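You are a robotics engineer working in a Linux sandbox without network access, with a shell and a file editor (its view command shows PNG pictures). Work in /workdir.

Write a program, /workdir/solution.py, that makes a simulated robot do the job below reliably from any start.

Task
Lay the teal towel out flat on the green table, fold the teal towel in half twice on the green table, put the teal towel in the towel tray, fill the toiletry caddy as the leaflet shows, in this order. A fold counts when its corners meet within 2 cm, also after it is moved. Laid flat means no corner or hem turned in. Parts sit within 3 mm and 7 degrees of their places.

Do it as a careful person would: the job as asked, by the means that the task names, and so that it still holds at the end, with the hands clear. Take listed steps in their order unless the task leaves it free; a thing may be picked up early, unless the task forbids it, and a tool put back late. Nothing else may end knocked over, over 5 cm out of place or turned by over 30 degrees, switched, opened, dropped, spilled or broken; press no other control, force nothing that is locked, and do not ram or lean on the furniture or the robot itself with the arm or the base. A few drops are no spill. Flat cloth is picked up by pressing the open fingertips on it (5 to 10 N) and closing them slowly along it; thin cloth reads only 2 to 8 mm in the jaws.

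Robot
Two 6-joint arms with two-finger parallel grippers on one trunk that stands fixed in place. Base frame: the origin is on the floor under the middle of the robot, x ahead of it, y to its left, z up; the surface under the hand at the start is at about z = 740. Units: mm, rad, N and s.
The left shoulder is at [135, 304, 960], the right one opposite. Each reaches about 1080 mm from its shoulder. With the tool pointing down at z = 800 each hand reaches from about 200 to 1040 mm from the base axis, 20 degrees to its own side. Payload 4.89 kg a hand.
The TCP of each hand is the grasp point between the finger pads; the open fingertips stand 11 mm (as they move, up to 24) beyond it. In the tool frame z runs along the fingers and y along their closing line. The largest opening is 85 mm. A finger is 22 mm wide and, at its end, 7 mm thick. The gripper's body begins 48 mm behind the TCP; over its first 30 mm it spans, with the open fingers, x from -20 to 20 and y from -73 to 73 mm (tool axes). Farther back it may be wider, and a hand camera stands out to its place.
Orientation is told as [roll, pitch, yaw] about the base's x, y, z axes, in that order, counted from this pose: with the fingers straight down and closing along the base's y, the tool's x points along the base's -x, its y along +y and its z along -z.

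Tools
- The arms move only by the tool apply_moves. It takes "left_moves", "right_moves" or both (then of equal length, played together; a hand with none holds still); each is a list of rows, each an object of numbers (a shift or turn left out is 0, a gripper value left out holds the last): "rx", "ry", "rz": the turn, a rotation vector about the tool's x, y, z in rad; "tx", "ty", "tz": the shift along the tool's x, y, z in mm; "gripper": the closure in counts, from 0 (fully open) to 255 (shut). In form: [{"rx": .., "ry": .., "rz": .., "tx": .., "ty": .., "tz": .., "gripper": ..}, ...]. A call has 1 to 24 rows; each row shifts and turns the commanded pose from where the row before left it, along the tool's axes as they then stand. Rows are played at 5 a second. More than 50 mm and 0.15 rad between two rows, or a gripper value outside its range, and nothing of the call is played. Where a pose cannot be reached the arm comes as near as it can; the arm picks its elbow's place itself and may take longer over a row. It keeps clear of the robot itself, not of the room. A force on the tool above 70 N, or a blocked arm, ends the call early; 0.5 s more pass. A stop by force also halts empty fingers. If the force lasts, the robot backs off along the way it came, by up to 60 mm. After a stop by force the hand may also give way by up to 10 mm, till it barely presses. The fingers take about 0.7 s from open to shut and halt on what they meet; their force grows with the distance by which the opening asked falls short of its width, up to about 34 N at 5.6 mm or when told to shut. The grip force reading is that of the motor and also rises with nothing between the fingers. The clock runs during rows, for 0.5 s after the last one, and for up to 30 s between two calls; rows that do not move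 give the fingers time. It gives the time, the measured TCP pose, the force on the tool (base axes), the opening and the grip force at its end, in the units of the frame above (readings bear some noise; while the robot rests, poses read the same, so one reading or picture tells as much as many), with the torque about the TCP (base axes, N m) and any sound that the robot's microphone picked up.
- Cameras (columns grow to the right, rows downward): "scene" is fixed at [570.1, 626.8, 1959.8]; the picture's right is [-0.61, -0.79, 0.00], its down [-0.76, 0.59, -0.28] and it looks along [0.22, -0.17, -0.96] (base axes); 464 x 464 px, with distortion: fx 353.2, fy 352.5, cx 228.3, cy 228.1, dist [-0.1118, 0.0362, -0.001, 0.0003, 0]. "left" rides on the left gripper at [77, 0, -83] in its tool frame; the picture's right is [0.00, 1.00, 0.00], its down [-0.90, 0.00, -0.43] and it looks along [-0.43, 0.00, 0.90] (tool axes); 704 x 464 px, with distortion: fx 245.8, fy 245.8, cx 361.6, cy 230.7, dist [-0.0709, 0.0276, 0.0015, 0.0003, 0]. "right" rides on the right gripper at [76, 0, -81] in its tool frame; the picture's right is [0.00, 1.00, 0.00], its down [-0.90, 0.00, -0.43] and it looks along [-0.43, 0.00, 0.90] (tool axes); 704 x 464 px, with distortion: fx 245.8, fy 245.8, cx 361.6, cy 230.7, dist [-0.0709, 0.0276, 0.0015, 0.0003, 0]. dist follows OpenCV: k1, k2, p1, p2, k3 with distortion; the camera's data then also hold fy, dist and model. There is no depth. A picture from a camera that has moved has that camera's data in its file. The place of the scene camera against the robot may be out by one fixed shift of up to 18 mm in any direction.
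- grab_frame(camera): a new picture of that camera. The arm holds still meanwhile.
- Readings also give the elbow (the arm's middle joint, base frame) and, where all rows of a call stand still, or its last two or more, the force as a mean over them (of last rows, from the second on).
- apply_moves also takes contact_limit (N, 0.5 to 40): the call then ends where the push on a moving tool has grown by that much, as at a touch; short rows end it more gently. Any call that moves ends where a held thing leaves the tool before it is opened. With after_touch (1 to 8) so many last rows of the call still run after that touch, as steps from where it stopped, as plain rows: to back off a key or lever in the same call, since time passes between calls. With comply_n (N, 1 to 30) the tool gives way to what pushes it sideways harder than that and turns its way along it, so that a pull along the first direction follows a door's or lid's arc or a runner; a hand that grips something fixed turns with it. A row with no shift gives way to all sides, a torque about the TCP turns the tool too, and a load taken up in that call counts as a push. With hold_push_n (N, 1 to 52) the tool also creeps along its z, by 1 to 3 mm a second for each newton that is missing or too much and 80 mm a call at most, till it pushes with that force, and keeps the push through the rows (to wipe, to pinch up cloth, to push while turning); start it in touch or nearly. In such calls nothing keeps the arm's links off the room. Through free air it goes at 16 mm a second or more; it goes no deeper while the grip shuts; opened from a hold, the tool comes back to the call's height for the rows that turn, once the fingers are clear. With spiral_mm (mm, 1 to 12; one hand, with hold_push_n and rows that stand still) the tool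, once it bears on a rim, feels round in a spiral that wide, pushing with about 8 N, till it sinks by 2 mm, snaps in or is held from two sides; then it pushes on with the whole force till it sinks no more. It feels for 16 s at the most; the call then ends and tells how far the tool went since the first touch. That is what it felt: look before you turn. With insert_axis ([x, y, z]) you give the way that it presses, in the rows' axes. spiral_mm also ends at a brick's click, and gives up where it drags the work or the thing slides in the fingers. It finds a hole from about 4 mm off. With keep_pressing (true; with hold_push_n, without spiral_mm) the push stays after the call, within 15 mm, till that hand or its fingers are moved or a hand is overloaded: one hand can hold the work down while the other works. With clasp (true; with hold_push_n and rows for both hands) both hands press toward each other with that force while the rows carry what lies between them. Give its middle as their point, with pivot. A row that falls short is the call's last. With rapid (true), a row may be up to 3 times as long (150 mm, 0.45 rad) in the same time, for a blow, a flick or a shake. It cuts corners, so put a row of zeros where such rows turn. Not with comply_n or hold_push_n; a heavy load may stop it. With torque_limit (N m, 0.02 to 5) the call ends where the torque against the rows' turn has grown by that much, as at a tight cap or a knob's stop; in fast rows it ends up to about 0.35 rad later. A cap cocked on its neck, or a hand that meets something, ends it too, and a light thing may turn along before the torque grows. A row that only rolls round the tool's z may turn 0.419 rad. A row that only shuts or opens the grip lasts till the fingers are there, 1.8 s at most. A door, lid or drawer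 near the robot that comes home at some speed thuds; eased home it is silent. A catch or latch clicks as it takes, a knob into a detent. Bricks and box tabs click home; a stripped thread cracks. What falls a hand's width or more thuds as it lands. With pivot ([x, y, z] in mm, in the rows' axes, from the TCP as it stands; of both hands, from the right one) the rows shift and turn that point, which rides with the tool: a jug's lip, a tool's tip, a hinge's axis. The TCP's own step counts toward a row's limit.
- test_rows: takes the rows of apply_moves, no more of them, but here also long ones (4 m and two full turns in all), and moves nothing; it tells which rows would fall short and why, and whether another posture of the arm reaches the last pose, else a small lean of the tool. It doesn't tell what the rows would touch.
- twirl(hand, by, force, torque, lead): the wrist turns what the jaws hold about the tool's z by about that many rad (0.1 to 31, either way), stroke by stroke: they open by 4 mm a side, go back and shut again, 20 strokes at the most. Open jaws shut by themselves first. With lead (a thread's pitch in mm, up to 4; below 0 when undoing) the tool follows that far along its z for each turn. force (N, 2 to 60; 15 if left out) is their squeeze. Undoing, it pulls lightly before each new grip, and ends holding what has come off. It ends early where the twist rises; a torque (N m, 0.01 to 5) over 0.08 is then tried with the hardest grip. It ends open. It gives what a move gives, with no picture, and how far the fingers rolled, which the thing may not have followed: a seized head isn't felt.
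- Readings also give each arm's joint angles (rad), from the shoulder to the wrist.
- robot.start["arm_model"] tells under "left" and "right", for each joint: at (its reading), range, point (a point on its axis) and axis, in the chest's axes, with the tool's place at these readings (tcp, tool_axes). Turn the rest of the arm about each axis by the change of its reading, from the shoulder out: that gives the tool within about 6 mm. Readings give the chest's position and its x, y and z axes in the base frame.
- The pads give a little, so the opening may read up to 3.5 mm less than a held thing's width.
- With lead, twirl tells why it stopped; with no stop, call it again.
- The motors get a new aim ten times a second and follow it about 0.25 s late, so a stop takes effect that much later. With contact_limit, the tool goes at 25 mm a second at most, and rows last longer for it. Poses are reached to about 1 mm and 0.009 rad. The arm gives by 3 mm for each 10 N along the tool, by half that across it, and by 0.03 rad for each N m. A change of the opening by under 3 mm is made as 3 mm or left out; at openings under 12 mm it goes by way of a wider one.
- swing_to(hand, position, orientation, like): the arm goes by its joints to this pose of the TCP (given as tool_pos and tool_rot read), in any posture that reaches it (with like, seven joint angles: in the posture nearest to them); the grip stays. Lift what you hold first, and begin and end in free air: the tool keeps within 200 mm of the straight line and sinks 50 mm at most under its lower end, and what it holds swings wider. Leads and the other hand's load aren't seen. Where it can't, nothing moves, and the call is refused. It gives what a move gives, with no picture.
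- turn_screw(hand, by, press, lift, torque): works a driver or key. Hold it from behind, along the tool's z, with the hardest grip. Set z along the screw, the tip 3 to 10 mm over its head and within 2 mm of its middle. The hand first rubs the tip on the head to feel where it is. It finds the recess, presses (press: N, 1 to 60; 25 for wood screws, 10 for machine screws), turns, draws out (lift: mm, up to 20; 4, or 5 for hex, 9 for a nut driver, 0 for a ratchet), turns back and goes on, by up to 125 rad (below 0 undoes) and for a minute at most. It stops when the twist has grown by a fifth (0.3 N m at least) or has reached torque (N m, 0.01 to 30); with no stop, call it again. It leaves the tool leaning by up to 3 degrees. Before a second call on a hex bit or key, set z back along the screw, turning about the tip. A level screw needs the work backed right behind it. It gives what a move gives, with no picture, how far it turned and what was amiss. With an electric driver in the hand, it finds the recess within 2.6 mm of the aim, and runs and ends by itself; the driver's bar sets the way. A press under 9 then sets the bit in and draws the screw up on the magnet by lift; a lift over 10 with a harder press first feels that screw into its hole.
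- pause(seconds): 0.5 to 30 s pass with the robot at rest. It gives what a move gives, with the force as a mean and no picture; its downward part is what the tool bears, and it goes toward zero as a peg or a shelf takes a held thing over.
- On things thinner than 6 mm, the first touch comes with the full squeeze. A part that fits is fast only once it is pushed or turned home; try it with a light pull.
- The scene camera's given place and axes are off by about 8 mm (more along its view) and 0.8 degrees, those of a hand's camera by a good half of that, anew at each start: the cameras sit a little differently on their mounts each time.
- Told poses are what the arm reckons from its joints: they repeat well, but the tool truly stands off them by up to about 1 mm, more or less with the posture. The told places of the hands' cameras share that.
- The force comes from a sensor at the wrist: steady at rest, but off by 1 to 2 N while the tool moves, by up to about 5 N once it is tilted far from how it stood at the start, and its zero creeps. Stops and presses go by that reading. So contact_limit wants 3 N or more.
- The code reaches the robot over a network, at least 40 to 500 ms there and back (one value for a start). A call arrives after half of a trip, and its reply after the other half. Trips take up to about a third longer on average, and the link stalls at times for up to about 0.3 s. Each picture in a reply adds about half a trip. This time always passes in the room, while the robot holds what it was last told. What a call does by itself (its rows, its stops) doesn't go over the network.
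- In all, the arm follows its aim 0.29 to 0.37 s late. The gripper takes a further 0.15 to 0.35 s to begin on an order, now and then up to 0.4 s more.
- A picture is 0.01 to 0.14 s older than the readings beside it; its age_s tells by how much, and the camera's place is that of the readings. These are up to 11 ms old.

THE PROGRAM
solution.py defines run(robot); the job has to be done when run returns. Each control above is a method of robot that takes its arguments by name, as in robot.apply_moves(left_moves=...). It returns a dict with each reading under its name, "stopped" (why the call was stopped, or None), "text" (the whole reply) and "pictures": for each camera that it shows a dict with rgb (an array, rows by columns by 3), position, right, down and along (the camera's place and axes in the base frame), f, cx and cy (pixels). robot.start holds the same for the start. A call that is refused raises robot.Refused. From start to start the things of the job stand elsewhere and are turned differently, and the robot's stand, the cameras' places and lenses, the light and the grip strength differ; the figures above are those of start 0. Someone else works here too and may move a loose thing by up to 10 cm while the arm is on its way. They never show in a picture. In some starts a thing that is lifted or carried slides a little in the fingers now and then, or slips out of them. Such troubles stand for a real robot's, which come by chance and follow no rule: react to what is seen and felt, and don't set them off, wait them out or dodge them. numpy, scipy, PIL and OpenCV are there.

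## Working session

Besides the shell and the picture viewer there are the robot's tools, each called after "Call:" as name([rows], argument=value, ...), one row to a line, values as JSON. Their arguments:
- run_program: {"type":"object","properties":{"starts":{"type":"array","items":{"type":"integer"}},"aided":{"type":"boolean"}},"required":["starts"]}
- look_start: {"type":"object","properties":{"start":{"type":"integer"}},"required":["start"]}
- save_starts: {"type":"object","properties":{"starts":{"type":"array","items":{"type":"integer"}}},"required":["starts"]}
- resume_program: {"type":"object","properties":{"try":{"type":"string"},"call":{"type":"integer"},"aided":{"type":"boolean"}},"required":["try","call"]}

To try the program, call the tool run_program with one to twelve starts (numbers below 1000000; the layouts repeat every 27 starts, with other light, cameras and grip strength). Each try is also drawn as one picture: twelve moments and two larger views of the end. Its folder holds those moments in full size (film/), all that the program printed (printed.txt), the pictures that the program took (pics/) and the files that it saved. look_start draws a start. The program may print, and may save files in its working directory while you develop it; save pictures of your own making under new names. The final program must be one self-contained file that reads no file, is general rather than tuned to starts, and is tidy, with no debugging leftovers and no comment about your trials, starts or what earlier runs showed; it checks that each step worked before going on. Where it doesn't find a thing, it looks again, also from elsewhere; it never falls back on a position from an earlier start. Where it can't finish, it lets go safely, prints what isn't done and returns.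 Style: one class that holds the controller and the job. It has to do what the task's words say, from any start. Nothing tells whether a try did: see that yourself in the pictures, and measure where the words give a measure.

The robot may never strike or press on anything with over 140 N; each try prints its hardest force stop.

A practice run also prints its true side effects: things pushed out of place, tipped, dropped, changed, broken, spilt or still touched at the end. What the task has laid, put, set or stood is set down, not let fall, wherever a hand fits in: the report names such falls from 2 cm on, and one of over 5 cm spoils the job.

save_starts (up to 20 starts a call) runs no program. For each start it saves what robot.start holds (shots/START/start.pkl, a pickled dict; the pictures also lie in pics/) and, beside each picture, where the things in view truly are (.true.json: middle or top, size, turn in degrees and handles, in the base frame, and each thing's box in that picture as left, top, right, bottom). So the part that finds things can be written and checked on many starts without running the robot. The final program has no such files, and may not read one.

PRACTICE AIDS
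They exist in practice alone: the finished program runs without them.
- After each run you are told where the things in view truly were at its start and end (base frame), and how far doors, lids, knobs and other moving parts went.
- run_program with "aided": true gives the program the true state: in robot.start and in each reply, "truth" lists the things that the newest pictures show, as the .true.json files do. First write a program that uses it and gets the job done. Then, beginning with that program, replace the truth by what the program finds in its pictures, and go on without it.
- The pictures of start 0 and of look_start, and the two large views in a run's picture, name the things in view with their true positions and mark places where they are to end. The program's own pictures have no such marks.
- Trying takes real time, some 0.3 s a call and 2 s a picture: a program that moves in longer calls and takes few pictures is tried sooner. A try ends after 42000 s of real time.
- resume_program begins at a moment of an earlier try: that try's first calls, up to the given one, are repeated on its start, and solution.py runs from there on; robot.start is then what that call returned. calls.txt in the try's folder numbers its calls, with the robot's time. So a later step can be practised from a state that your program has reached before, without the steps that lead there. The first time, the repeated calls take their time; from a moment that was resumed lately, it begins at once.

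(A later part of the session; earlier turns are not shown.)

View /workdir/pics/a.png

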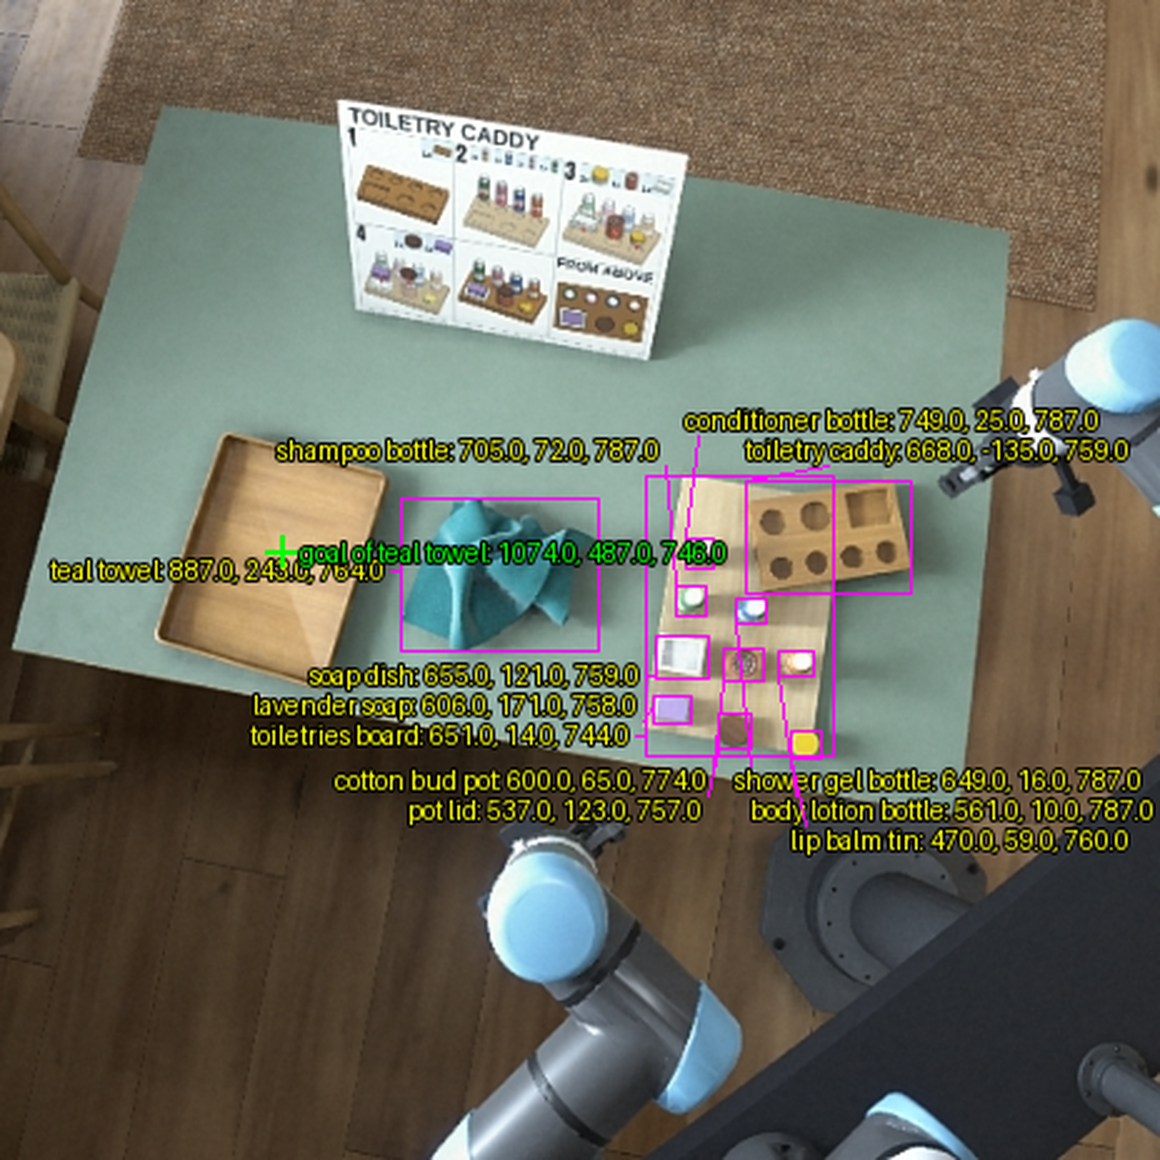

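View /workdir/pics/b.png

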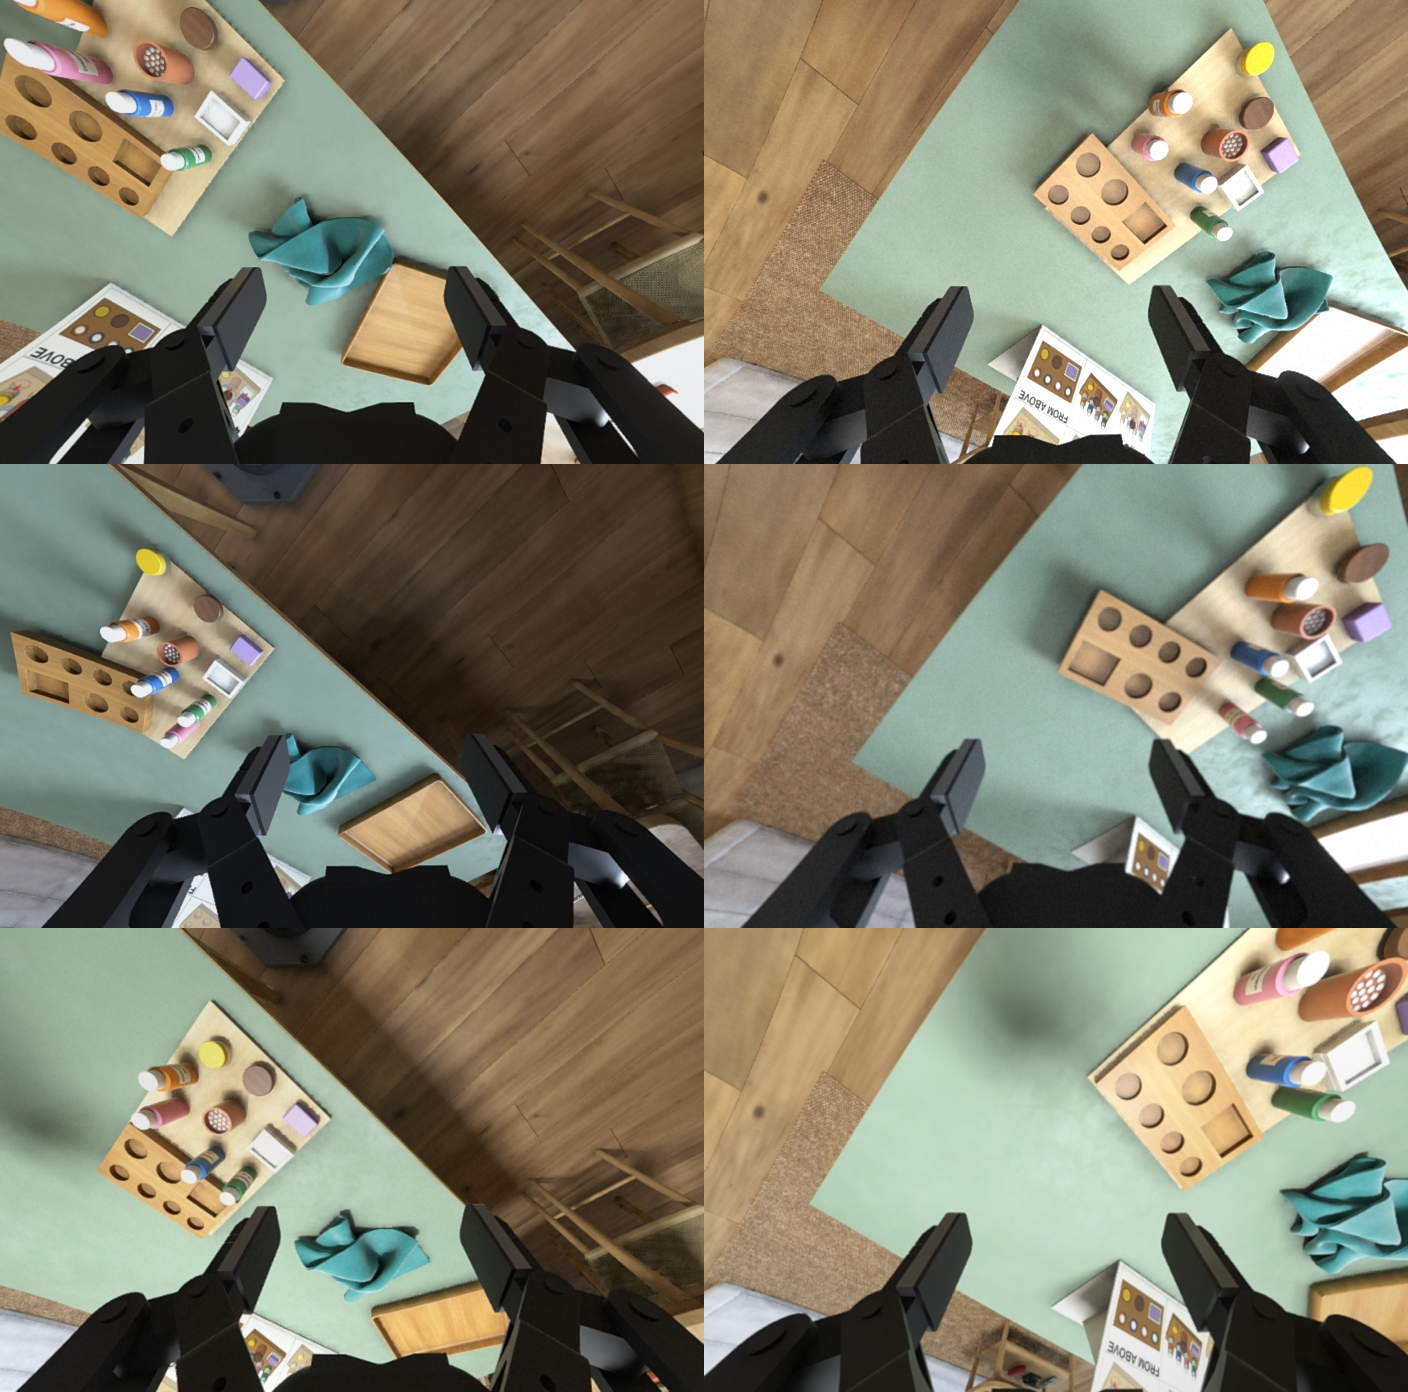

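```bash
mkdir -p /workdir/dev && cd /workdir && cat > dev/base.py <<'EOF'
import math, time, pickle
import numpy as np, cv2
from scipy.spatial.transform import Rotation as Rot
DOWN = np.diag([-1.0, 1.0, -1.0])
def rpy_to_mat(r): return Rot.from_euler('xyz', r).as_matrix() @ DOWN
def orient(yaw, tilt=0.0, toward=0.0):
    """fingers down, turned by yaw, then tips leaned by tilt toward the azimuth `toward`"""
    ax = np.array([math.sin(toward), -math.cos(toward), 0.0])
    return Rot.from_rotvec(ax*tilt).as_matrix() @ rpy_to_mat([0,0,yaw])
class Base:
    def __init__(s, robot):
        s.robot = robot; s.last = robot.start; s.n=0
        s.cmd = {h: s.pose(h) for h in ('left','right')}
    def pose(s,h): return np.array(s.last[h+'_tool_pos'],float), rpy_to_mat(s.last[h+'_tool_rot'])
    def rows(s, h, path, step, turn):
        p,R = s.cmd[h]; out=[]
        return out
    def go(s, step=45.0, turn=0.14, grip=None, hold=0, **kw):
        paths = {h: kw.pop(h) for h in ('left','right') if h in kw}
        for h in paths:
            if isinstance(paths[h], tuple): paths[h]=[paths[h]]
        n = len(next(iter(paths.values())))
        rows = {h: [] for h in paths}; cur = {h: s.cmd[h] for h in paths}
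        for i in range(n):
            k=1; tg={}
            for h in paths:
                p,R = paths[h][i]; p=np.array(p,float); R = cur[h][1] if R is None else R
                rv = Rot.from_matrix(cur[h][1].T@R).as_rotvec()
                k=max(k, math.ceil(np.linalg.norm(p-cur[h][0])/step), math.ceil(np.linalg.norm(rv)/turn)); tg[h]=(p,R,rv)
            for h in paths:
                p0,R0=cur[h]; p,R,rv=tg[h]
                for j in range(k):
                    Rj=R0@Rot.from_rotvec(rv*j/k).as_matrix(); t=Rj.T@(p-p0)/k; r=rv/k
                    row=dict(tx=t[0],ty=t[1],tz=t[2],rx=r[0],ry=r[1],rz=r[2])
                    row={a:float(b) for a,b in row.items()}
                    if grip is not None: row['gripper']=int(grip)
                    rows[h].append(row)
                cur[h]=(p,R)
        for h in paths: rows[h]+= [{} for _ in range(hold)]
        N=len(next(iter(rows.values())))
        for a in range(0,N,24):
            s.call('apply_moves', **{h+'_moves': rows[h][a:a+24] for h in paths}, **kw)
            if s.last['stopped']: break
        for h in paths:
            s.cmd[h] = s.pose(h) if s.last['stopped'] or 'hold_push_n' in kw else cur[h]
            e=s.pose(h)[0]-cur[h][0]
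            if np.linalg.norm(e)>2: print('   off',h,e.round(1))
        return s.last
    def call(s,name,**kw):
        t=time.time(); r=getattr(s.robot,name)(**kw); s.n+=1
        if 'left_tool_pos' in r: s.last=r
        if s.verbose: print(f'#{s.n}',name,'t',r.get('time'),'real %.1f'%(time.time()-t),'stop',r.get('stopped'),'pics',list(r.get('pictures',{})))
        return r
    verbose=True
    def fingers(s,h,g,n=1,**kw):
        r=s.call('apply_moves',**{h+'_moves':[{'gripper':int(g)}]*n},**kw); return r
    def pic(s,c):
        r=s.call('grab_frame',camera=c); return r['pictures'][c], r
    def towel(s,r):
        for t in r.get('truth',[]) if isinstance(r.get('truth'),list) else (r.get('truth') or {}).get('things',[]):
            if t['name']=='teal towel': return t
    def show(s,h):
        r=s.last; print('  ',h,r[h+'_tool_pos'],r[h+'_tool_rot'],'F',r[h+'_force'],'open',r[h+'_opening'],'gf',r[h+'_gripper_force'])
EOF
cat > dev/e1.py <<'EOF'
def run(robot):
    import os
    print(os.getcwd(), os.listdir('.'), os.path.exists('/workdir/dev'), os.cpu_count())
    b=Base(robot)
    print(robot.start.get('truth'))
    print([m for m in dir(robot) if not m.startswith('_')])
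    tw=b.towel(robot.start); c=np.array(tw['centre'])
    # leaflet view with right hand
    r=b.go(right=((c[0]-60,c[1]-330,1020),orient(-0.8,0.45,-0.8))); print(r['text'])
    p,r=b.pic('right'); print(r['text']); print(r.keys())
    b.go(right=((c[0]+10,c[1]-360,950),orient(-0.8,0.5,-0.8)))
    b.pic('right')
    b.go(right=((500,-250,1100),orient(0)))
    b.go(left=((c[0]-30,c[1],930),orient(0,0.44,math.pi)))
    b.pic('left')
    b.go(left=((c[0],c[1],900),orient(0)))
    b.pic('left')
    k=np.array(tw['own_corners'][3]); d=c-k; d[2]=0; d/=np.linalg.norm(d); g=k+d*25
    b.go(left=((g[0],g[1],800),orient(0)),grip=130); b.show('left')
    b.pic('left')
    r=b.go(left=((g[0],g[1],745),None),step=8,contact_limit=5); print(r['text'])
    r=b.call('apply_moves',left_moves=[{'gripper':int(x)} for x in np.linspace(130,255,10)],hold_push_n=7); print(r['text'])
    b.cmd['left']=b.pose('left')
    b.pic('left')
    b.go(left=((g[0],g[1],900),None),step=25); b.show('left')
    p,r=b.pic('scene'); print(b.towel(r))
    b.go(left=((c[0],c[1],1300),None),step=30); b.show('left')
    p,r=b.pic('scene'); print(b.towel(r))
    b.go(right=((520,150,1100),orient(0.8,1.1,0.8)))
    p,r=b.pic('right'); print(b.towel(r))
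    b.call('pause',seconds=3)
    p,r=b.pic('right'); print(b.towel(r))
EOF
cat dev/base.py dev/e1.py > solution.py
```

```text
(no output)
```

Call:
run_program(starts=[0], aided=true)

```text
start 0: the program ran to its end; ended at 33 s after 22 calls; force stops 0; side effects: gs towel is still touched; picture: runs/003_start0/film.png
truly, at the start (base frame, mm): teal towel middle [816.0, 455.0, 764.0], its own corners [[929.0, 456.0, 743.0], [792.0, 402.0, 742.0], [774.0, 332.0, 749.0], [836.0, 606.0, 746.0]], 26% lying open; green table top [958.0, 315.0, 740.0], turned -135.0 degrees; towel tray inside top [1087.0, 709.0, 746.0], turned -140.0 degrees; toiletry caddy middle [656.0, 150.0, 759.0], turned -135.0 degrees; shampoo bottle middle [634.0, 284.0, 787.0], turned -135.0 degrees; conditioner bottle middle [497.0, 162.0, 787.0], turned -158.0 degrees; shower gel bottle middle [578.0, 228.0, 787.0], turned -135.0 degrees; body lotion bottle middle [460.0, 209.0, 787.0], turned -175.0 degrees; soap dish middle [585.0, 333.0, 759.0], turned -135.0 degrees; lavender soap middle [535.0, 383.0, 758.0], turned -135.0 degrees; cotton bud pot middle [533.0, 260.0, 774.0], turned -112.0 degrees; pot lid middle [456.0, 320.0, 757.0], turned -138.0 degrees; lip balm tin middle [400.0, 268.0, 760.0], turned -82.0 degrees; toiletries board middle [580.0, 226.0, 744.0], turned -135.0 degrees
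truly, at the end (base frame, mm): teal towel middle [805.0, 482.0, 959.0], its own corners [[875.0, 432.0, 948.0], [763.0, 397.0, 743.0], [863.0, 570.0, 844.0], [822.0, 486.0, 1185.0]], 14% lying open; green table top [958.0, 315.0, 740.0], turned -135.0 degrees; towel tray inside top [1087.0, 709.0, 746.0], turned -140.0 degrees; toiletry caddy middle [656.0, 150.0, 759.0], turned -135.0 degrees; shampoo bottle middle [634.0, 284.0, 787.0], turned -135.0 degrees; conditioner bottle middle [497.0, 162.0, 787.0], turned -158.0 degrees; shower gel bottle middle [578.0, 228.0, 787.0], turned -135.0 degrees; body lotion bottle middle [460.0, 209.0, 787.0], turned -175.0 degrees; soap dish middle [585.0, 333.0, 759.0], turned -135.0 degrees; lavender soap middle [535.0, 383.0, 758.0], turned -135.0 degrees; cotton bud pot middle [533.0, 260.0, 774.0], turned -112.0 degrees; pot lid middle [456.0, 320.0, 757.0], turned -138.0 degrees; lip balm tin middle [400.0, 268.0, 760.0], turned -82.0 degrees; toiletries board middle [580.0, 226.0, 744.0], turned -135.0 degrees
.1, 539.0, 1210.9]
right_tool_pos: [484.7, -247.0, 1112.5]
right_tool_rot: [0.014, 0.003, 0.005]
right_force: [0.3, 0.4, -0.2]
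right_mean force: [0.35, 0.34, -0.19]
right_ft_torque: [-0.05, 0.05, 0.01]
right_opening: 85.1
right_gripper_force: 0.1
right_joint angles: [0.084, -0.124, 0.0, 1.765, 1.637, 1.557, 0.079]
right_elbow: [7.2, -417.0, 1382.1]
left joints allow a turn about the tool's z of: [2.618, -3.316]
chest position: [-0.1, -0.1, 960.0]
chest axes: [[1.0, 0.0, 0.0002], [0.0, 1.0, 0.0002], [-0.0002, -0.0002, 1.0]]
#14 grab_frame t None real 1.4 stop None pics ['left']
#15 apply_moves t 22.8 real 6.9 stop None pics []
   off left [-0.3  1.3 -3.7]
   left [832.4, 582.5, 896.3] [-0.002, 0.001, 0.0] F [-0.6, -0.1, -0.9] open 4.4 gf 33.8
#16 grab_frame t None real 0.8 stop None pics ['scene']
{'name': 'teal towel', 'centre': [813.0, 463.0, 776.0], 'corners': [[929.0, 456.0, 743.0], [853.0, 584.0, 885.0], [705.0, 435.0, 755.0], [763.0, 335.0, 761.0]], 'top_z': 885.0, 'own_corners': [[929.0, 456.0, 743.0], [792.0, 402.0, 742.0], [763.0, 335.0, 761.0], [835.0, 586.0, 866.0]], 'lies_open': 0.26}
#17 apply_moves t 26.1 real 8.1 stop None pics []
   off left [  3.1  27.8 -85.4]
   left [819.1, 482.8, 1214.6] [-0.002, -0.003, 0.0] F [0.1, 0.4, -0.5] open 4.4 gf 34.2
#18 grab_frame t None real 0.9 stop None pics ['scene']
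{'name': 'teal towel', 'centre': [803.0, 471.0, 960.0], 'corners': [[865.0, 414.0, 953.0], [870.0, 553.0, 841.0], [714.0, 479.0, 773.0], [733.0, 400.0, 743.0]], 'top_z': 1204.0, 'own_corners': [[865.0, 414.0, 953.0], [733.0, 400.0, 743.0], [870.0, 553.0, 841.0], [822.0, 486.0, 1185.0]], 'lies_open': 0.14}
#19 apply_moves t 29.1 real 6.1 stop None pics []
   off right [-17.7   3.6  17.9]
#20 grab_frame t None real 1.1 stop None pics ['right']
{'name': 'teal towel', 'centre': [804.0, 482.0, 959.0], 'corners': [[872.0, 430.0, 948.0], [862.0, 569.0, 844.0], [723.0, 487.0, 784.0], [763.0, 397.0, 743.0]], 'top_z': 1203.0, 'own_corners': [[872.0, 430.0, 948.0], [763.0, 397.0, 743.0], [862.0, 569.0, 844.0], [822.0, 486.0, 1185.0]], 'lies_open': 0.14}
#21 pause t 33.0 real 7.2 stop None pics []
#22 grab_frame t None real 1.1 stop None pics ['right']
{'name': 'teal towel', 'centre': [805.0, 482.0, 959.0], 'corners': [[873.0, 431.0, 948.0], [863.0, 570.0, 844.0], [723.0, 488.0, 784.0], [763.0, 397.0, 743.0]], 'top_z': 1203.0, 'own_corners': [[873.0, 431.0, 948.0], [763.0, 397.0, 743.0], [863.0, 570.0, 844.0], [822.0, 486.0, 1185.0]], 'lies_open': 0.14}
```

```bash
cd /workdir; ls runs/003_start0 runs/003_start0/pics; cut -c1-400 runs/003_start0/printed.txt | head -150; cat runs/003_start0/calls.txt | cut -c1-200
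```

```text
runs/003_start0:
calls.txt
film
film.png
pics
printed.txt
solution.py

runs/003_start0/pics:
000_left.json
000_left.png
000_right.json
000_right.png
000_scene.json
000_scene.png
002_right.json
002_right.png
004_right.json
004_right.png
008_left.json
008_left.png
010_left.json
010_left.png
013_left.json
013_left.png
017_left.json
017_left.png
019_scene.json
019_scene.png
021_scene.json
021_scene.png
023_right.json
023_right.png
026_right.json
026_right.png
/workdir/runs/003_start0 ['.link', 'solution.py', 'printed.txt', 'pics'] True 2
[{'name': 'teal towel', 'centre': [816.0, 455.0, 764.0], 'corners': [[929.0, 456.0, 743.0], [836.0, 606.0, 746.0], [707.0, 436.0, 759.0], [774.0, 332.0, 749.0]], 'top_z': 808.0, 'own_corners': [[929.0, 456.0, 743.0], [792.0, 402.0, 742.0], [774.0, 332.0, 749.0], [836.0, 606.0, 746.0]], 'lies_open': 0.26}, {'name': 'green table', 'top': [958.0, 315.0, 740.0], 'size': [1280.0, 830.0], 'yaw': -135.0}
['Refused', 'start']
#1 apply_moves t 2.3 real 1.3 stop None pics []
time: 2.3
left_tool_pos: [453.4, 514.1, 1091.7]
left_tool_rot: [0.0, 0.0, 0.002]
left_force: [0.1, 0.0, -0.3]
left_ft_torque: [0.01, 0.01, 0.0]
left_opening: 85.1
left_gripper_force: 0.0
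left_joint angles: [-0.572, -0.26, 0.0, 1.925, 1.667, 1.571, -0.571]
left_elbow: [-28.1, 355.0, 1371.2]
right_tool_pos: [755.6, 125.6, 1019.7]
right_tool_rot: [0.0, -0.449, -0.799]
right_force: [-0.5, -0.9, -0.5]
right_ft_torque: [0.09, -0.09, 0.05]
right_opening: 85.1
right_gripper_force: 0.0
right_joint angles: [0.63, 1.168, 0.0, 0.133, 1.368, 2.014, 1.415]
right_elbow: [372.1, -183.9, 1127.0]
right joints allow a turn about the tool's z of: [1.571, -4.363]
chest position: [0.1, 0.1, 960.0]
chest axes: [[1.0, 0.0001, -0.0001], [-0.0001, 1.0, -0.0001], [0.0001, 0.0001, 1.0]]
#2 grab_frame t None real 1.2 stop None pics ['right']
taken
dict_keys(['stopped', 'text', 'taken', 'truth', 'pictures'])
#3 apply_moves t 3.9 real 0.8 stop None pics []
   off right [-17.2   6.   14.8]
#4 grab_frame t None real 0.8 stop None pics ['right']
#5 apply_moves t 7.6 real 1.9 stop None pics []
   off right [-15.6   2.9  12.9]
#6 apply_moves t 10.2 real 1.5 stop None pics []
#7 grab_frame t None real 0.7 stop None pics ['left']
#8 apply_moves t 11.9 real 0.9 stop None pics []
#9 grab_frame t None real 0.8 stop None pics ['left']
#10 apply_moves t 14.3 real 1.4 stop None pics []
   left [833.0, 582.1, 800.6] [-0.002, 0.004, 0.002] F [-0.2, -0.1, -0.1] open 42.1 gf 0.1
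#11 grab_frame t None real 0.9 stop None pics ['left']
#12 apply_moves t 17.0 real 3.1 stop stopped in row 6 (left hand): the force on the tool changed by as much as was asked; the commanded pose now lies on the row's line, as far along as the tool got pics []
   off left [ 0.9  1.1 21.3]
time: 17.0
left_tool_pos: [833.6, 582.3, 766.3]
left_tool_rot: [-0.003, 0.004, 0.002]
left_force: [-0.4, 0.0, 2.3]
left_ft_torque: [-0.05, -0.01, -0.01]
left_opening: 42.3
left_gripper_force: 0.5
left_joint angles: [-0.377, 0.942, 0.0, 1.169, 2.107, 1.569, -0.375]
left_elbow: [382.0, 540.0, 1209.8]
right_tool_pos: [484.8, -247.0, 1112.4]
right_tool_rot: [0.014, 0.003, 0.005]
right_force: [0.4, 0.1, 0.0]
right_ft_torque: [0.0, 0.06, 0.0]
right_opening: 85.1
right_gripper_force: 0.0
right_joint angles: [0.084, -0.124, 0.0, 1.765, 1.637, 1.557, 0.079]
right_elbow: [7.2, -417.0, 1382.1]
left joints allow a turn about the tool's z of: [2.618, -3.316]
chest position: [-0.1, -0.1, 960.0]
chest axes: [[1.0, 0.0, 0.0001], [0.0, 1.0, 0.0001], [-0.0001, -0.0001, 1.0]]
stopped in row 6 (left hand): the force on the tool changed by as much as was asked; the commanded pose now lies on the row's line, as far along as the tool got
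#13 apply_moves t 20.6 real 11.3 stop None pics []
time: 20.6
left_tool_pos: [834.0, 581.1, 767.8]
left_tool_rot: [0.004, -0.003, -0.002]
left_force: [0.7, -1.4, 6.0]
left_mean force: [-0.06, -1.39, 6.81]
left_ft_torque: [-0.08, 0.0, 0.02]
left_opening: 4.8
left_gripper_force: 34.2
left_joint angles: [-0.375, 0.937, 0.0, 1.176, 2.117, 1.573, -0.377]
left_elbow: [381.1, 539.0, 1210.9]
right_tool_pos: [484.7, -247.0, 1112.5]
right_tool_rot: [0.014, 0.003, 0.005]
right_force: [0.3, 0.4, -0.2]
right_mean force: [0.35, 0.34, -0.19]
right_ft_torque: [-0.05, 0.05, 0.01]
right_opening: 85.1
right_gripper_force: 0.1
right_joint angles: [0.084, -0.124, 0.0, 1.765, 1.637, 1.557, 0.079]
right_elbow: [7.2, -417.0, 1382.1]
left joints allow a turn about the tool's z of: [2.618, -3.316]
chest position: [-0.1, -0.1, 960.0]
chest axes: [[1.0, 0.0, 0.0002], [0.0, 1.0, 0.0002], [-0.0002, -0.0002, 1.0]]
#14 grab_frame t None real 1.4 stop None pics ['left']
#15 apply_moves t 22.8 real 6.9 stop None pics []
   off left [-0.3  1.3 -3.7]
   left [832.4, 582.5, 896.3] [-0.002, 0.001, 0.0] F [-0.6, -0.1, -0.9] open 4.4 gf 33.8
#16 grab_frame t None real 0.8 stop None pics ['scene']
{'name': 'teal towel', 'centre': [813.0, 463.0, 776.0], 'corners': [[929.0, 456.0, 743.0], [853.0, 584.0, 885.0], [705.0, 435.0, 755.0], [763.0, 335.0, 761.0]], 'top_z': 885.0, 'own_corners': [[929.0, 456.0, 743.0], [792.0, 402.0, 742.0], [763.0, 335.0, 761.0], [835.0, 586.0, 866.0]], 'lies_open': 0.26}
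#17 apply_moves t 26.1 real 8.1 stop None pics []
   off left [  3.1  27.8 -85.4]
   left [819.1, 482.8, 1214.6] [-0.002, -0.003, 0.0] F [0.1, 0.4, -0.5] open 4.4 gf 34.2
#18 grab_frame t None real 0.9 stop None pics ['scene']
{'name': 'teal towel', 'centre': [803.0, 471.0, 960.0], 'corners': [[865.0, 414.0, 953.0], [870.0, 553.0, 841.0], [714.0, 479.0, 773.0], [733.0, 400.0, 743.0]], 'top_z': 1204.0, 'own_corners': [[865.0, 414.0, 953.0], [733.0, 400.0, 743.0], [870.0, 553.0, 841.0], [822.0, 486.0, 1185.0]], 'lies_open': 0.14}
#19 apply_moves t 29.1 real 6.1 stop None pics []
   off right [-17.7   3.6  17.9]
#20 grab_frame t None real 1.1 stop None pics ['right']
{'name': 'teal towel', 'centre': [804.0, 482.0, 959.0], 'corners': [[872.0, 430.0, 948.0], [862.0, 569.0, 844.0], [723.0, 487.0, 784.0], [763.0, 397.0, 743.0]], 'top_z': 1203.0, 'own_corners': [[872.0, 430.0, 948.0], [763.0, 397.0, 743.0], [862.0, 569.0, 844.0], [822.0, 486.0, 1185.0]], 'lies_open': 0.14}
#21 pause t 33.0 real 7.2 stop None pics []
#22 grab_frame t None real 1.1 stop None pics ['right']
{'name': 'teal towel', 'centre': [805.0, 482.0, 959.0], 'corners': [[873.0, 431.0, 948.0], [863.0, 570.0, 844.0], [723.0, 488.0, 784.0], [763.0, 397.0, 743.0]], 'top_z': 1203.0, 'own_corners': [[873.0, 431.0, 948.0], [763.0, 397.0, 743.0], [863.0, 570.0, 844.0], [822.0, 486.0, 1185.0]], 'lies_open': 0.14}
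1 2.3 s apply_moves
2 2.5 s grab_frame
3 3.9 s apply_moves
4 4.0 s grab_frame
5 7.6 s apply_moves
6 10.2 s apply_moves
7 10.3 s grab_frame
8 11.9 s apply_moves
9 12.1 s grab_frame
10 14.3 s apply_moves
11 14.4 s grab_frame
12 17.0 s apply_moves
13 20.6 s apply_moves
14 20.7 s grab_frame
15 22.8 s apply_moves
16 22.9 s grab_frame
17 26.1 s apply_moves
18 26.3 s grab_frame
19 29.1 s apply_moves
20 29.2 s grab_frame
21 33.0 s pause
22 33.2 s grab_frame
```

View /workdir/runs/003_start0/film.png

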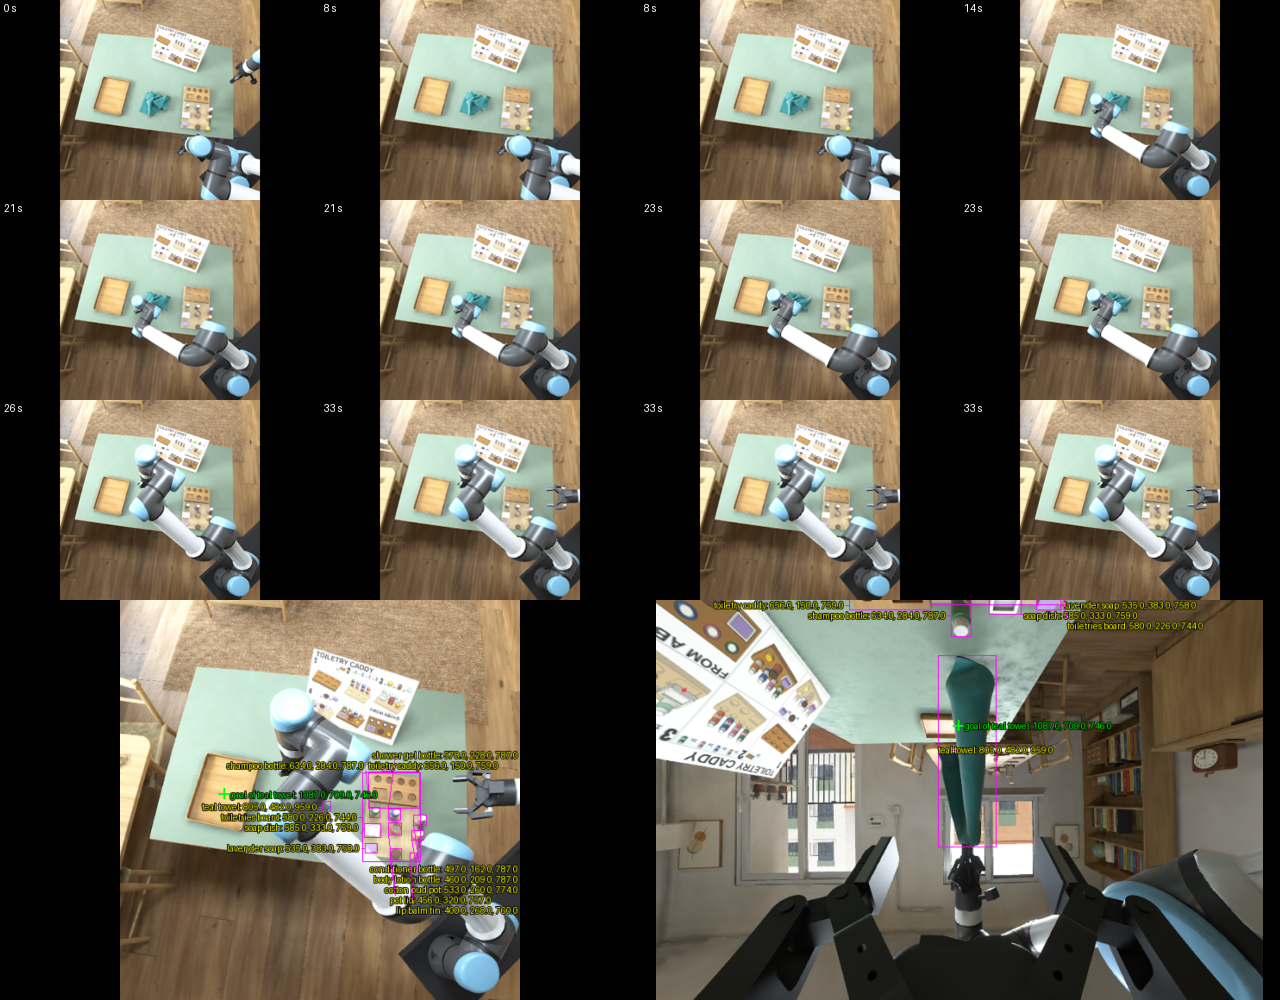

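```bash
cd /workdir; cat > dev/mont.py <<'EOF'
import sys
from PIL import Image
out=sys.argv[1]; cols=int(sys.argv[2]); sc=float(sys.argv[3]); ims=[Image.open(f).convert('RGB') for f in sys.argv[4:]]
from PIL import ImageDraw
ims2=[]
for f,im in zip(sys.argv[4:],ims):
    im=im.resize((int(im.width*sc),int(im.height*sc)),Image.LANCZOS); ImageDraw.Draw(im).text((3,3),f.split('/')[-1],fill=(255,255,0)); ims2.append(im)
ims=ims2
w=max(i.width for i in ims); h=max(i.height for i in ims)
W=Image.new('RGB',(w*cols,h*((len(ims)+cols-1)//cols)))
for i,im in enumerate(ims): W.paste(im,(w*(i%cols),h*(i//cols)))
W.save(out)
EOF
P=runs/003_start0/pics; python3 dev/mont.py pics/a.png 2 1 $P/002_right.png $P/004_right.png $P/008_left.png $P/010_left.png $P/013_left.png $P/017_left.png
python3 -c "
from PIL import Image
im=Image.open('$P/004_right.png').rotate(180); im.resize((1408,928),Image.LANCZOS).save('pics/b.png')"
```

```text
(no output)
```

View /workdir/pics/a.png

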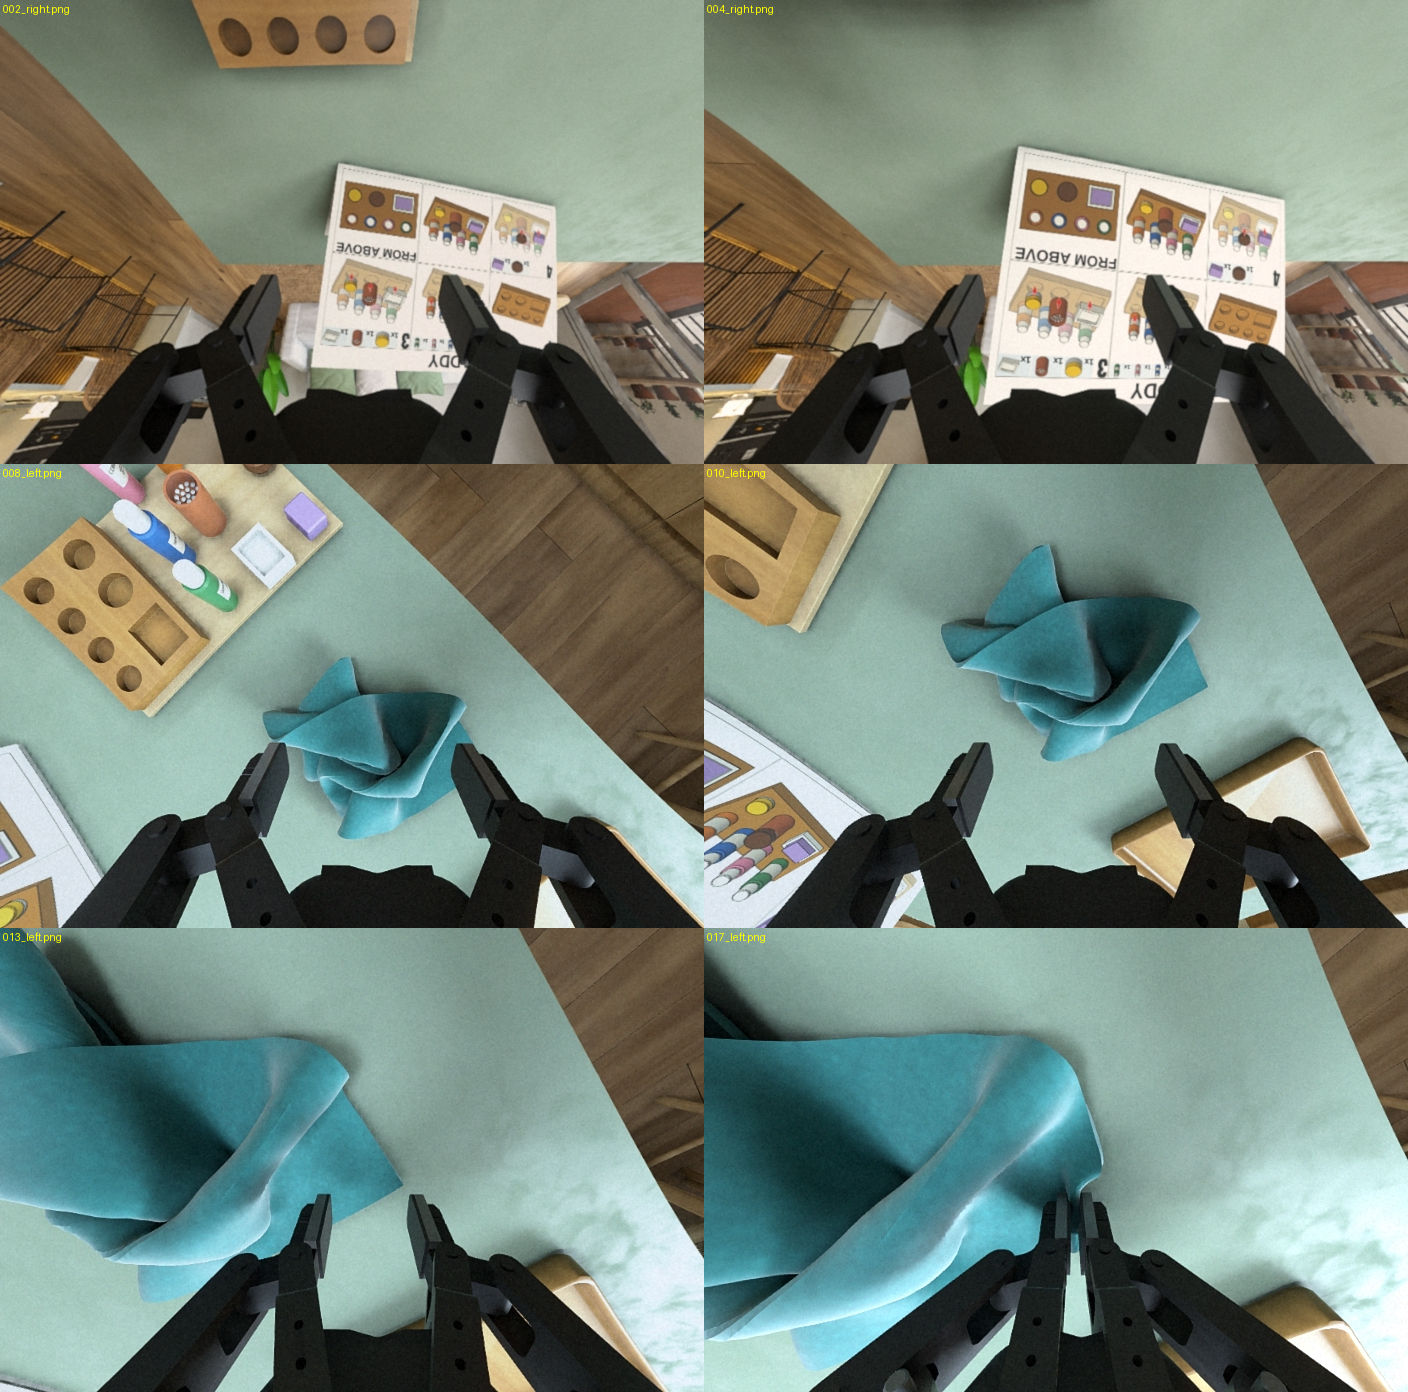

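```bash
cd /workdir; python3 -c "
from PIL import Image
im=Image.open('runs/003_start0/pics/004_right.png').crop((270,130,600,420)).rotate(180); im.resize((1320,1160),Image.LANCZOS).save('pics/b.png')"
```

```text
(no output)
```

View /workdir/pics/b.png

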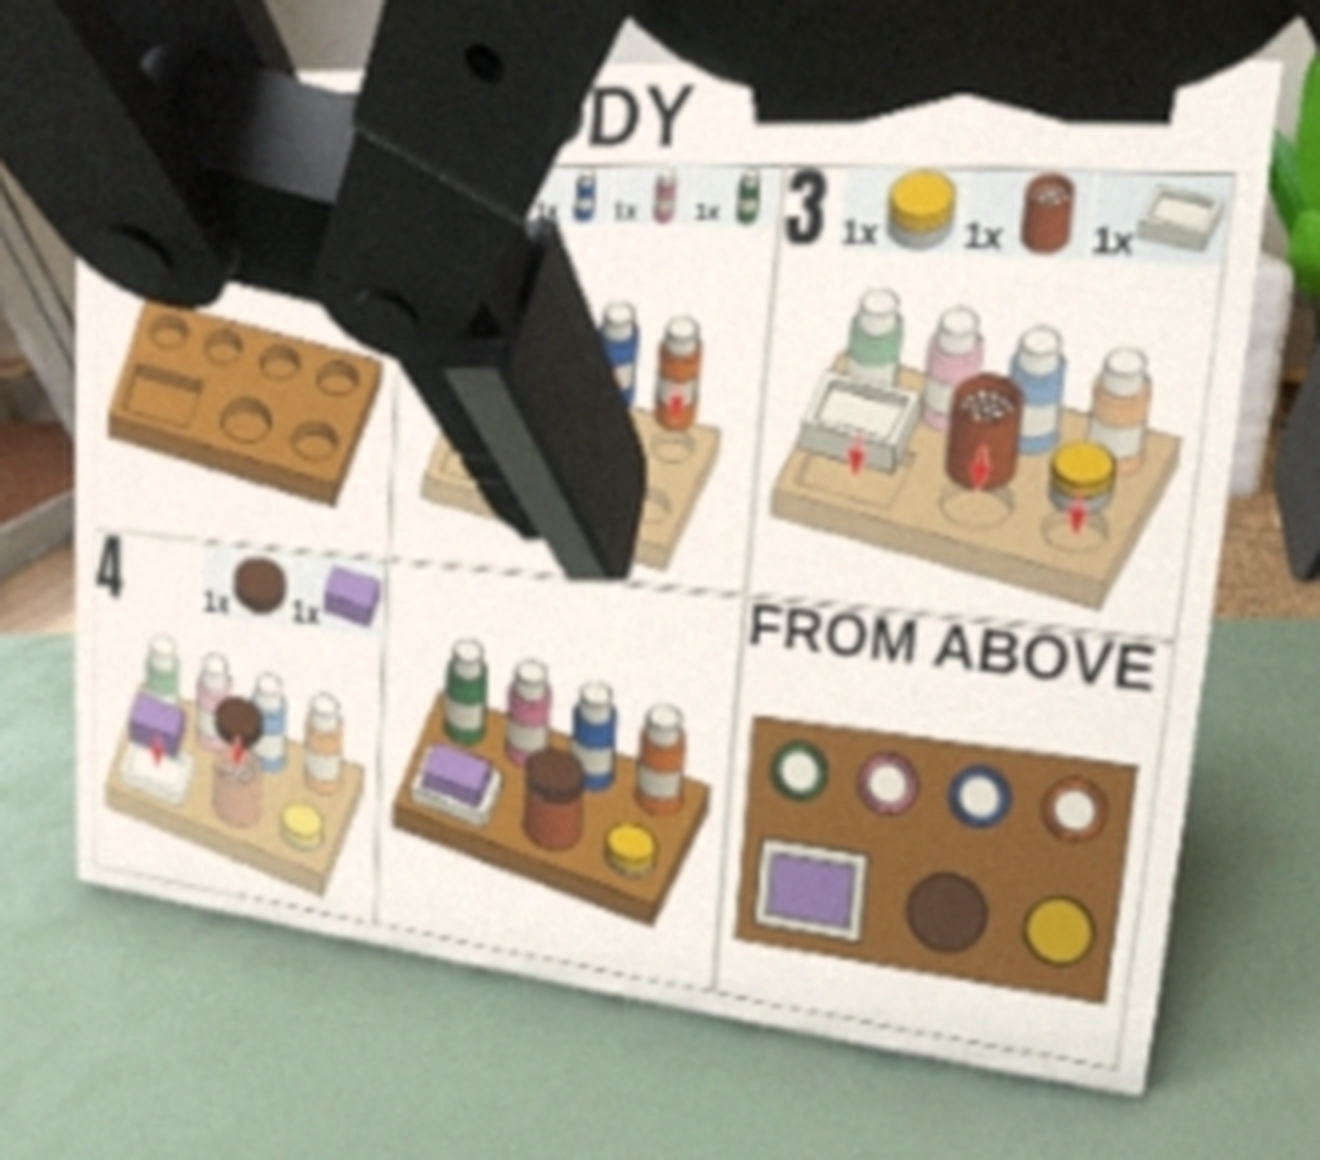

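```bash
cd /workdir; which gcc g++ cc clang; python3 -c "import mujoco" ; pip list 2>/dev/null | head -40
cat >> dev/base.py <<'EOF'
BASES={'left':np.array([60.,420.,960.]),'right':np.array([60.,-420.,960.])}
def stretch(h,p,R):
    """distance shoulder->wrist1 (max 817)"""
    W=np.array(p,float)-242*R[:,2]-BASES[h]; r=np.hypot(*W[:2]); rin=math.sqrt(max(r*r-134**2,1))
    a=math.atan2(W[1],W[0])+(1 if h=='left' else -1)*math.atan2(134,rin)
    e=np.array([math.cos(a),math.sin(a),0]); n=np.array([-e[1],e[0],0]); ax=np.cross(R[:,2],n); ax/=np.linalg.norm(ax)
    return math.hypot(rin-100*ax@e, W[2]-100*ax[2])
def azim(h,p): return math.atan2(p[1]-BASES[h][1],p[0]-BASES[h][0])
def reach(h,p,yaw,lim=805):
    for t in np.arange(0,1.3,0.02):
        R=orient(yaw,t,azim(h,p))
        if stretch(h,p,R)<lim: return R
    return orient(yaw,0.7,azim(h,p))
class Exp(Base):
    def __init__(s,robot):
        super().__init__(robot)
        s.truth={}
        p,r=s.pic('scene'); s.upd(r)
        s.C=np.array(s.truth['green table']['top'][:2]); s.U=np.array([1,1])/2**.5; s.V=np.array([1,-1])/2**.5
    def upd(s,r):
        for t in r.get('truth',[]): s.truth[t['name']]=t
    def W(s,u,v,z): return np.r_[s.C+u*s.U+v*s.V,z]
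    def T(s,p): return np.array([(p[:2]-s.C)@s.U,(p[:2]-s.C)@s.V,p[2]])
    def look(s,c='left',tag=''):
        p,r=s.pic(c); s.upd(r); t=s.truth['teal towel']; K=np.array(t['own_corners']); s.K=K
        print(tag,'corners uv',[tuple(int(x) for x in s.T(k).round()) for k in K],'open',t['lies_open'],'top',t['top_z'],'sides',[int(np.linalg.norm(K[i]-K[(i+1)%4])) for i in range(4)])
        return p
    def over(s,u=-60,v=-200,h=330,tag=''):
        R=orient(math.pi/4*0,0.0); p=s.W(u,v,740+h-83); az=azim('left',p)
        R=reach('left',p,az); s.go(left=(p,R),step=50); return s.look('left',tag)
    def yawfor(s,h,p,close):
        # closing direction azimuth -> yaw nearest to arm direction
        a=azim(h,p); y=close-math.pi/2
        return a+((y-a+math.pi/2)%math.pi-math.pi/2)
    def pinch(s,h,p,yaw,opening=40,n=7,force=7):
        g=int(round((85-opening)/85*255*1.0)); p=np.array([p[0],p[1],762.]); R=reach(h,p,yaw)
        ptip=np.array([p[0],p[1],741.]); z=R[:,2]; top=ptip-z*23+[0,0,45]
        s.go(**{h:[(top+[0,0,30],R),(top,R)]},grip=g,step=50)
        s.go(**{h:(ptip-z*23+[0,0,12],R)},step=20)
        s.go(**{h:(ptip-z*23+[0,0,-6],R)},step=4,contact_limit=4); s.show(h)
        s.call('apply_moves',**{h+'_moves':[{'gripper':int(x)} for x in np.linspace(g,255,n)]},hold_push_n=force); s.show(h)
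        s.cmd[h]=s.pose(h); return R
    def release(s,h,opening=30,up=50):
        s.fingers(h,(85-opening)/85*255); p,R=s.cmd[h]; s.go(**{h:(p+[0,0,up],R)},step=25)
EOF
cat > dev/e2.py <<'EOF'
def run(robot):
    b=Exp(robot); b.verbose=False
    b.look('scene')
    k=b.K[3]; c=np.array(b.truth['teal towel']['centre']); d=c-k; d[2]=0; d/=np.linalg.norm(d); g=k+d*15
    yaw=b.yawfor('left',g,math.atan2(d[1],d[0]))
    b.pinch('left',g,yaw,35)
    b.look('left')
    p=b.W(-40,-280,1000); b.go(left=[(b.cmd['left'][0]+[0,0,100],None),(p,None)],step=35)
    p=b.W(-60,-300,1290); 
    R=reach('left',p,yaw,790); print(R.round(2))
    b.go(left=(p,R),step=35,hold=3); b.look('scene','hang'); print('call',b.n)
    q=b.W(-330,-230,1030); a=azim('right',q)
    b.go(right=[(b.W(-480,-200,1100),orient(a,0.6,a)),(q,orient(a,0.9,a))],step=50)
    b.look('right')
    for i in range(3):
        # swing the holding hand about the vertical
        p=b.W(-130,-330,1290)
        b.go(left=(p,reach('left',p,yaw+0.9*(i),800)),step=35,hold=3); b.look('right','turn')
    print('call',b.n)
    b.go(right=(b.W(-580,-100,1100),orient(a)),step=50)
    p=b.W(-60,30,1230)
    pts=[b.W(-60,-100,1250),b.W(-60,-80,1180),b.W(-60,-400,790),b.W(-60,-405,770)]
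    b.go(left=[(p,reach('left',p,yaw)) for p in pts],step=30)
    b.release('left')
    b.over(tag='laid'); print('call',b.n)
EOF
cat dev/base.py dev/e2.py > solution.py
```

```text
which: no gcc in (/usr/local/sbin:/usr/local/bin:/usr/sbin:/usr/bin:/sbin:/bin)
which: no g++ in (/usr/local/sbin:/usr/local/bin:/usr/sbin:/usr/bin:/sbin:/bin)
which: no cc in (/usr/local/sbin:/usr/local/bin:/usr/sbin:/usr/bin:/sbin:/bin)
which: no clang in (/usr/local/sbin:/usr/local/bin:/usr/sbin:/usr/bin:/sbin:/bin)
```

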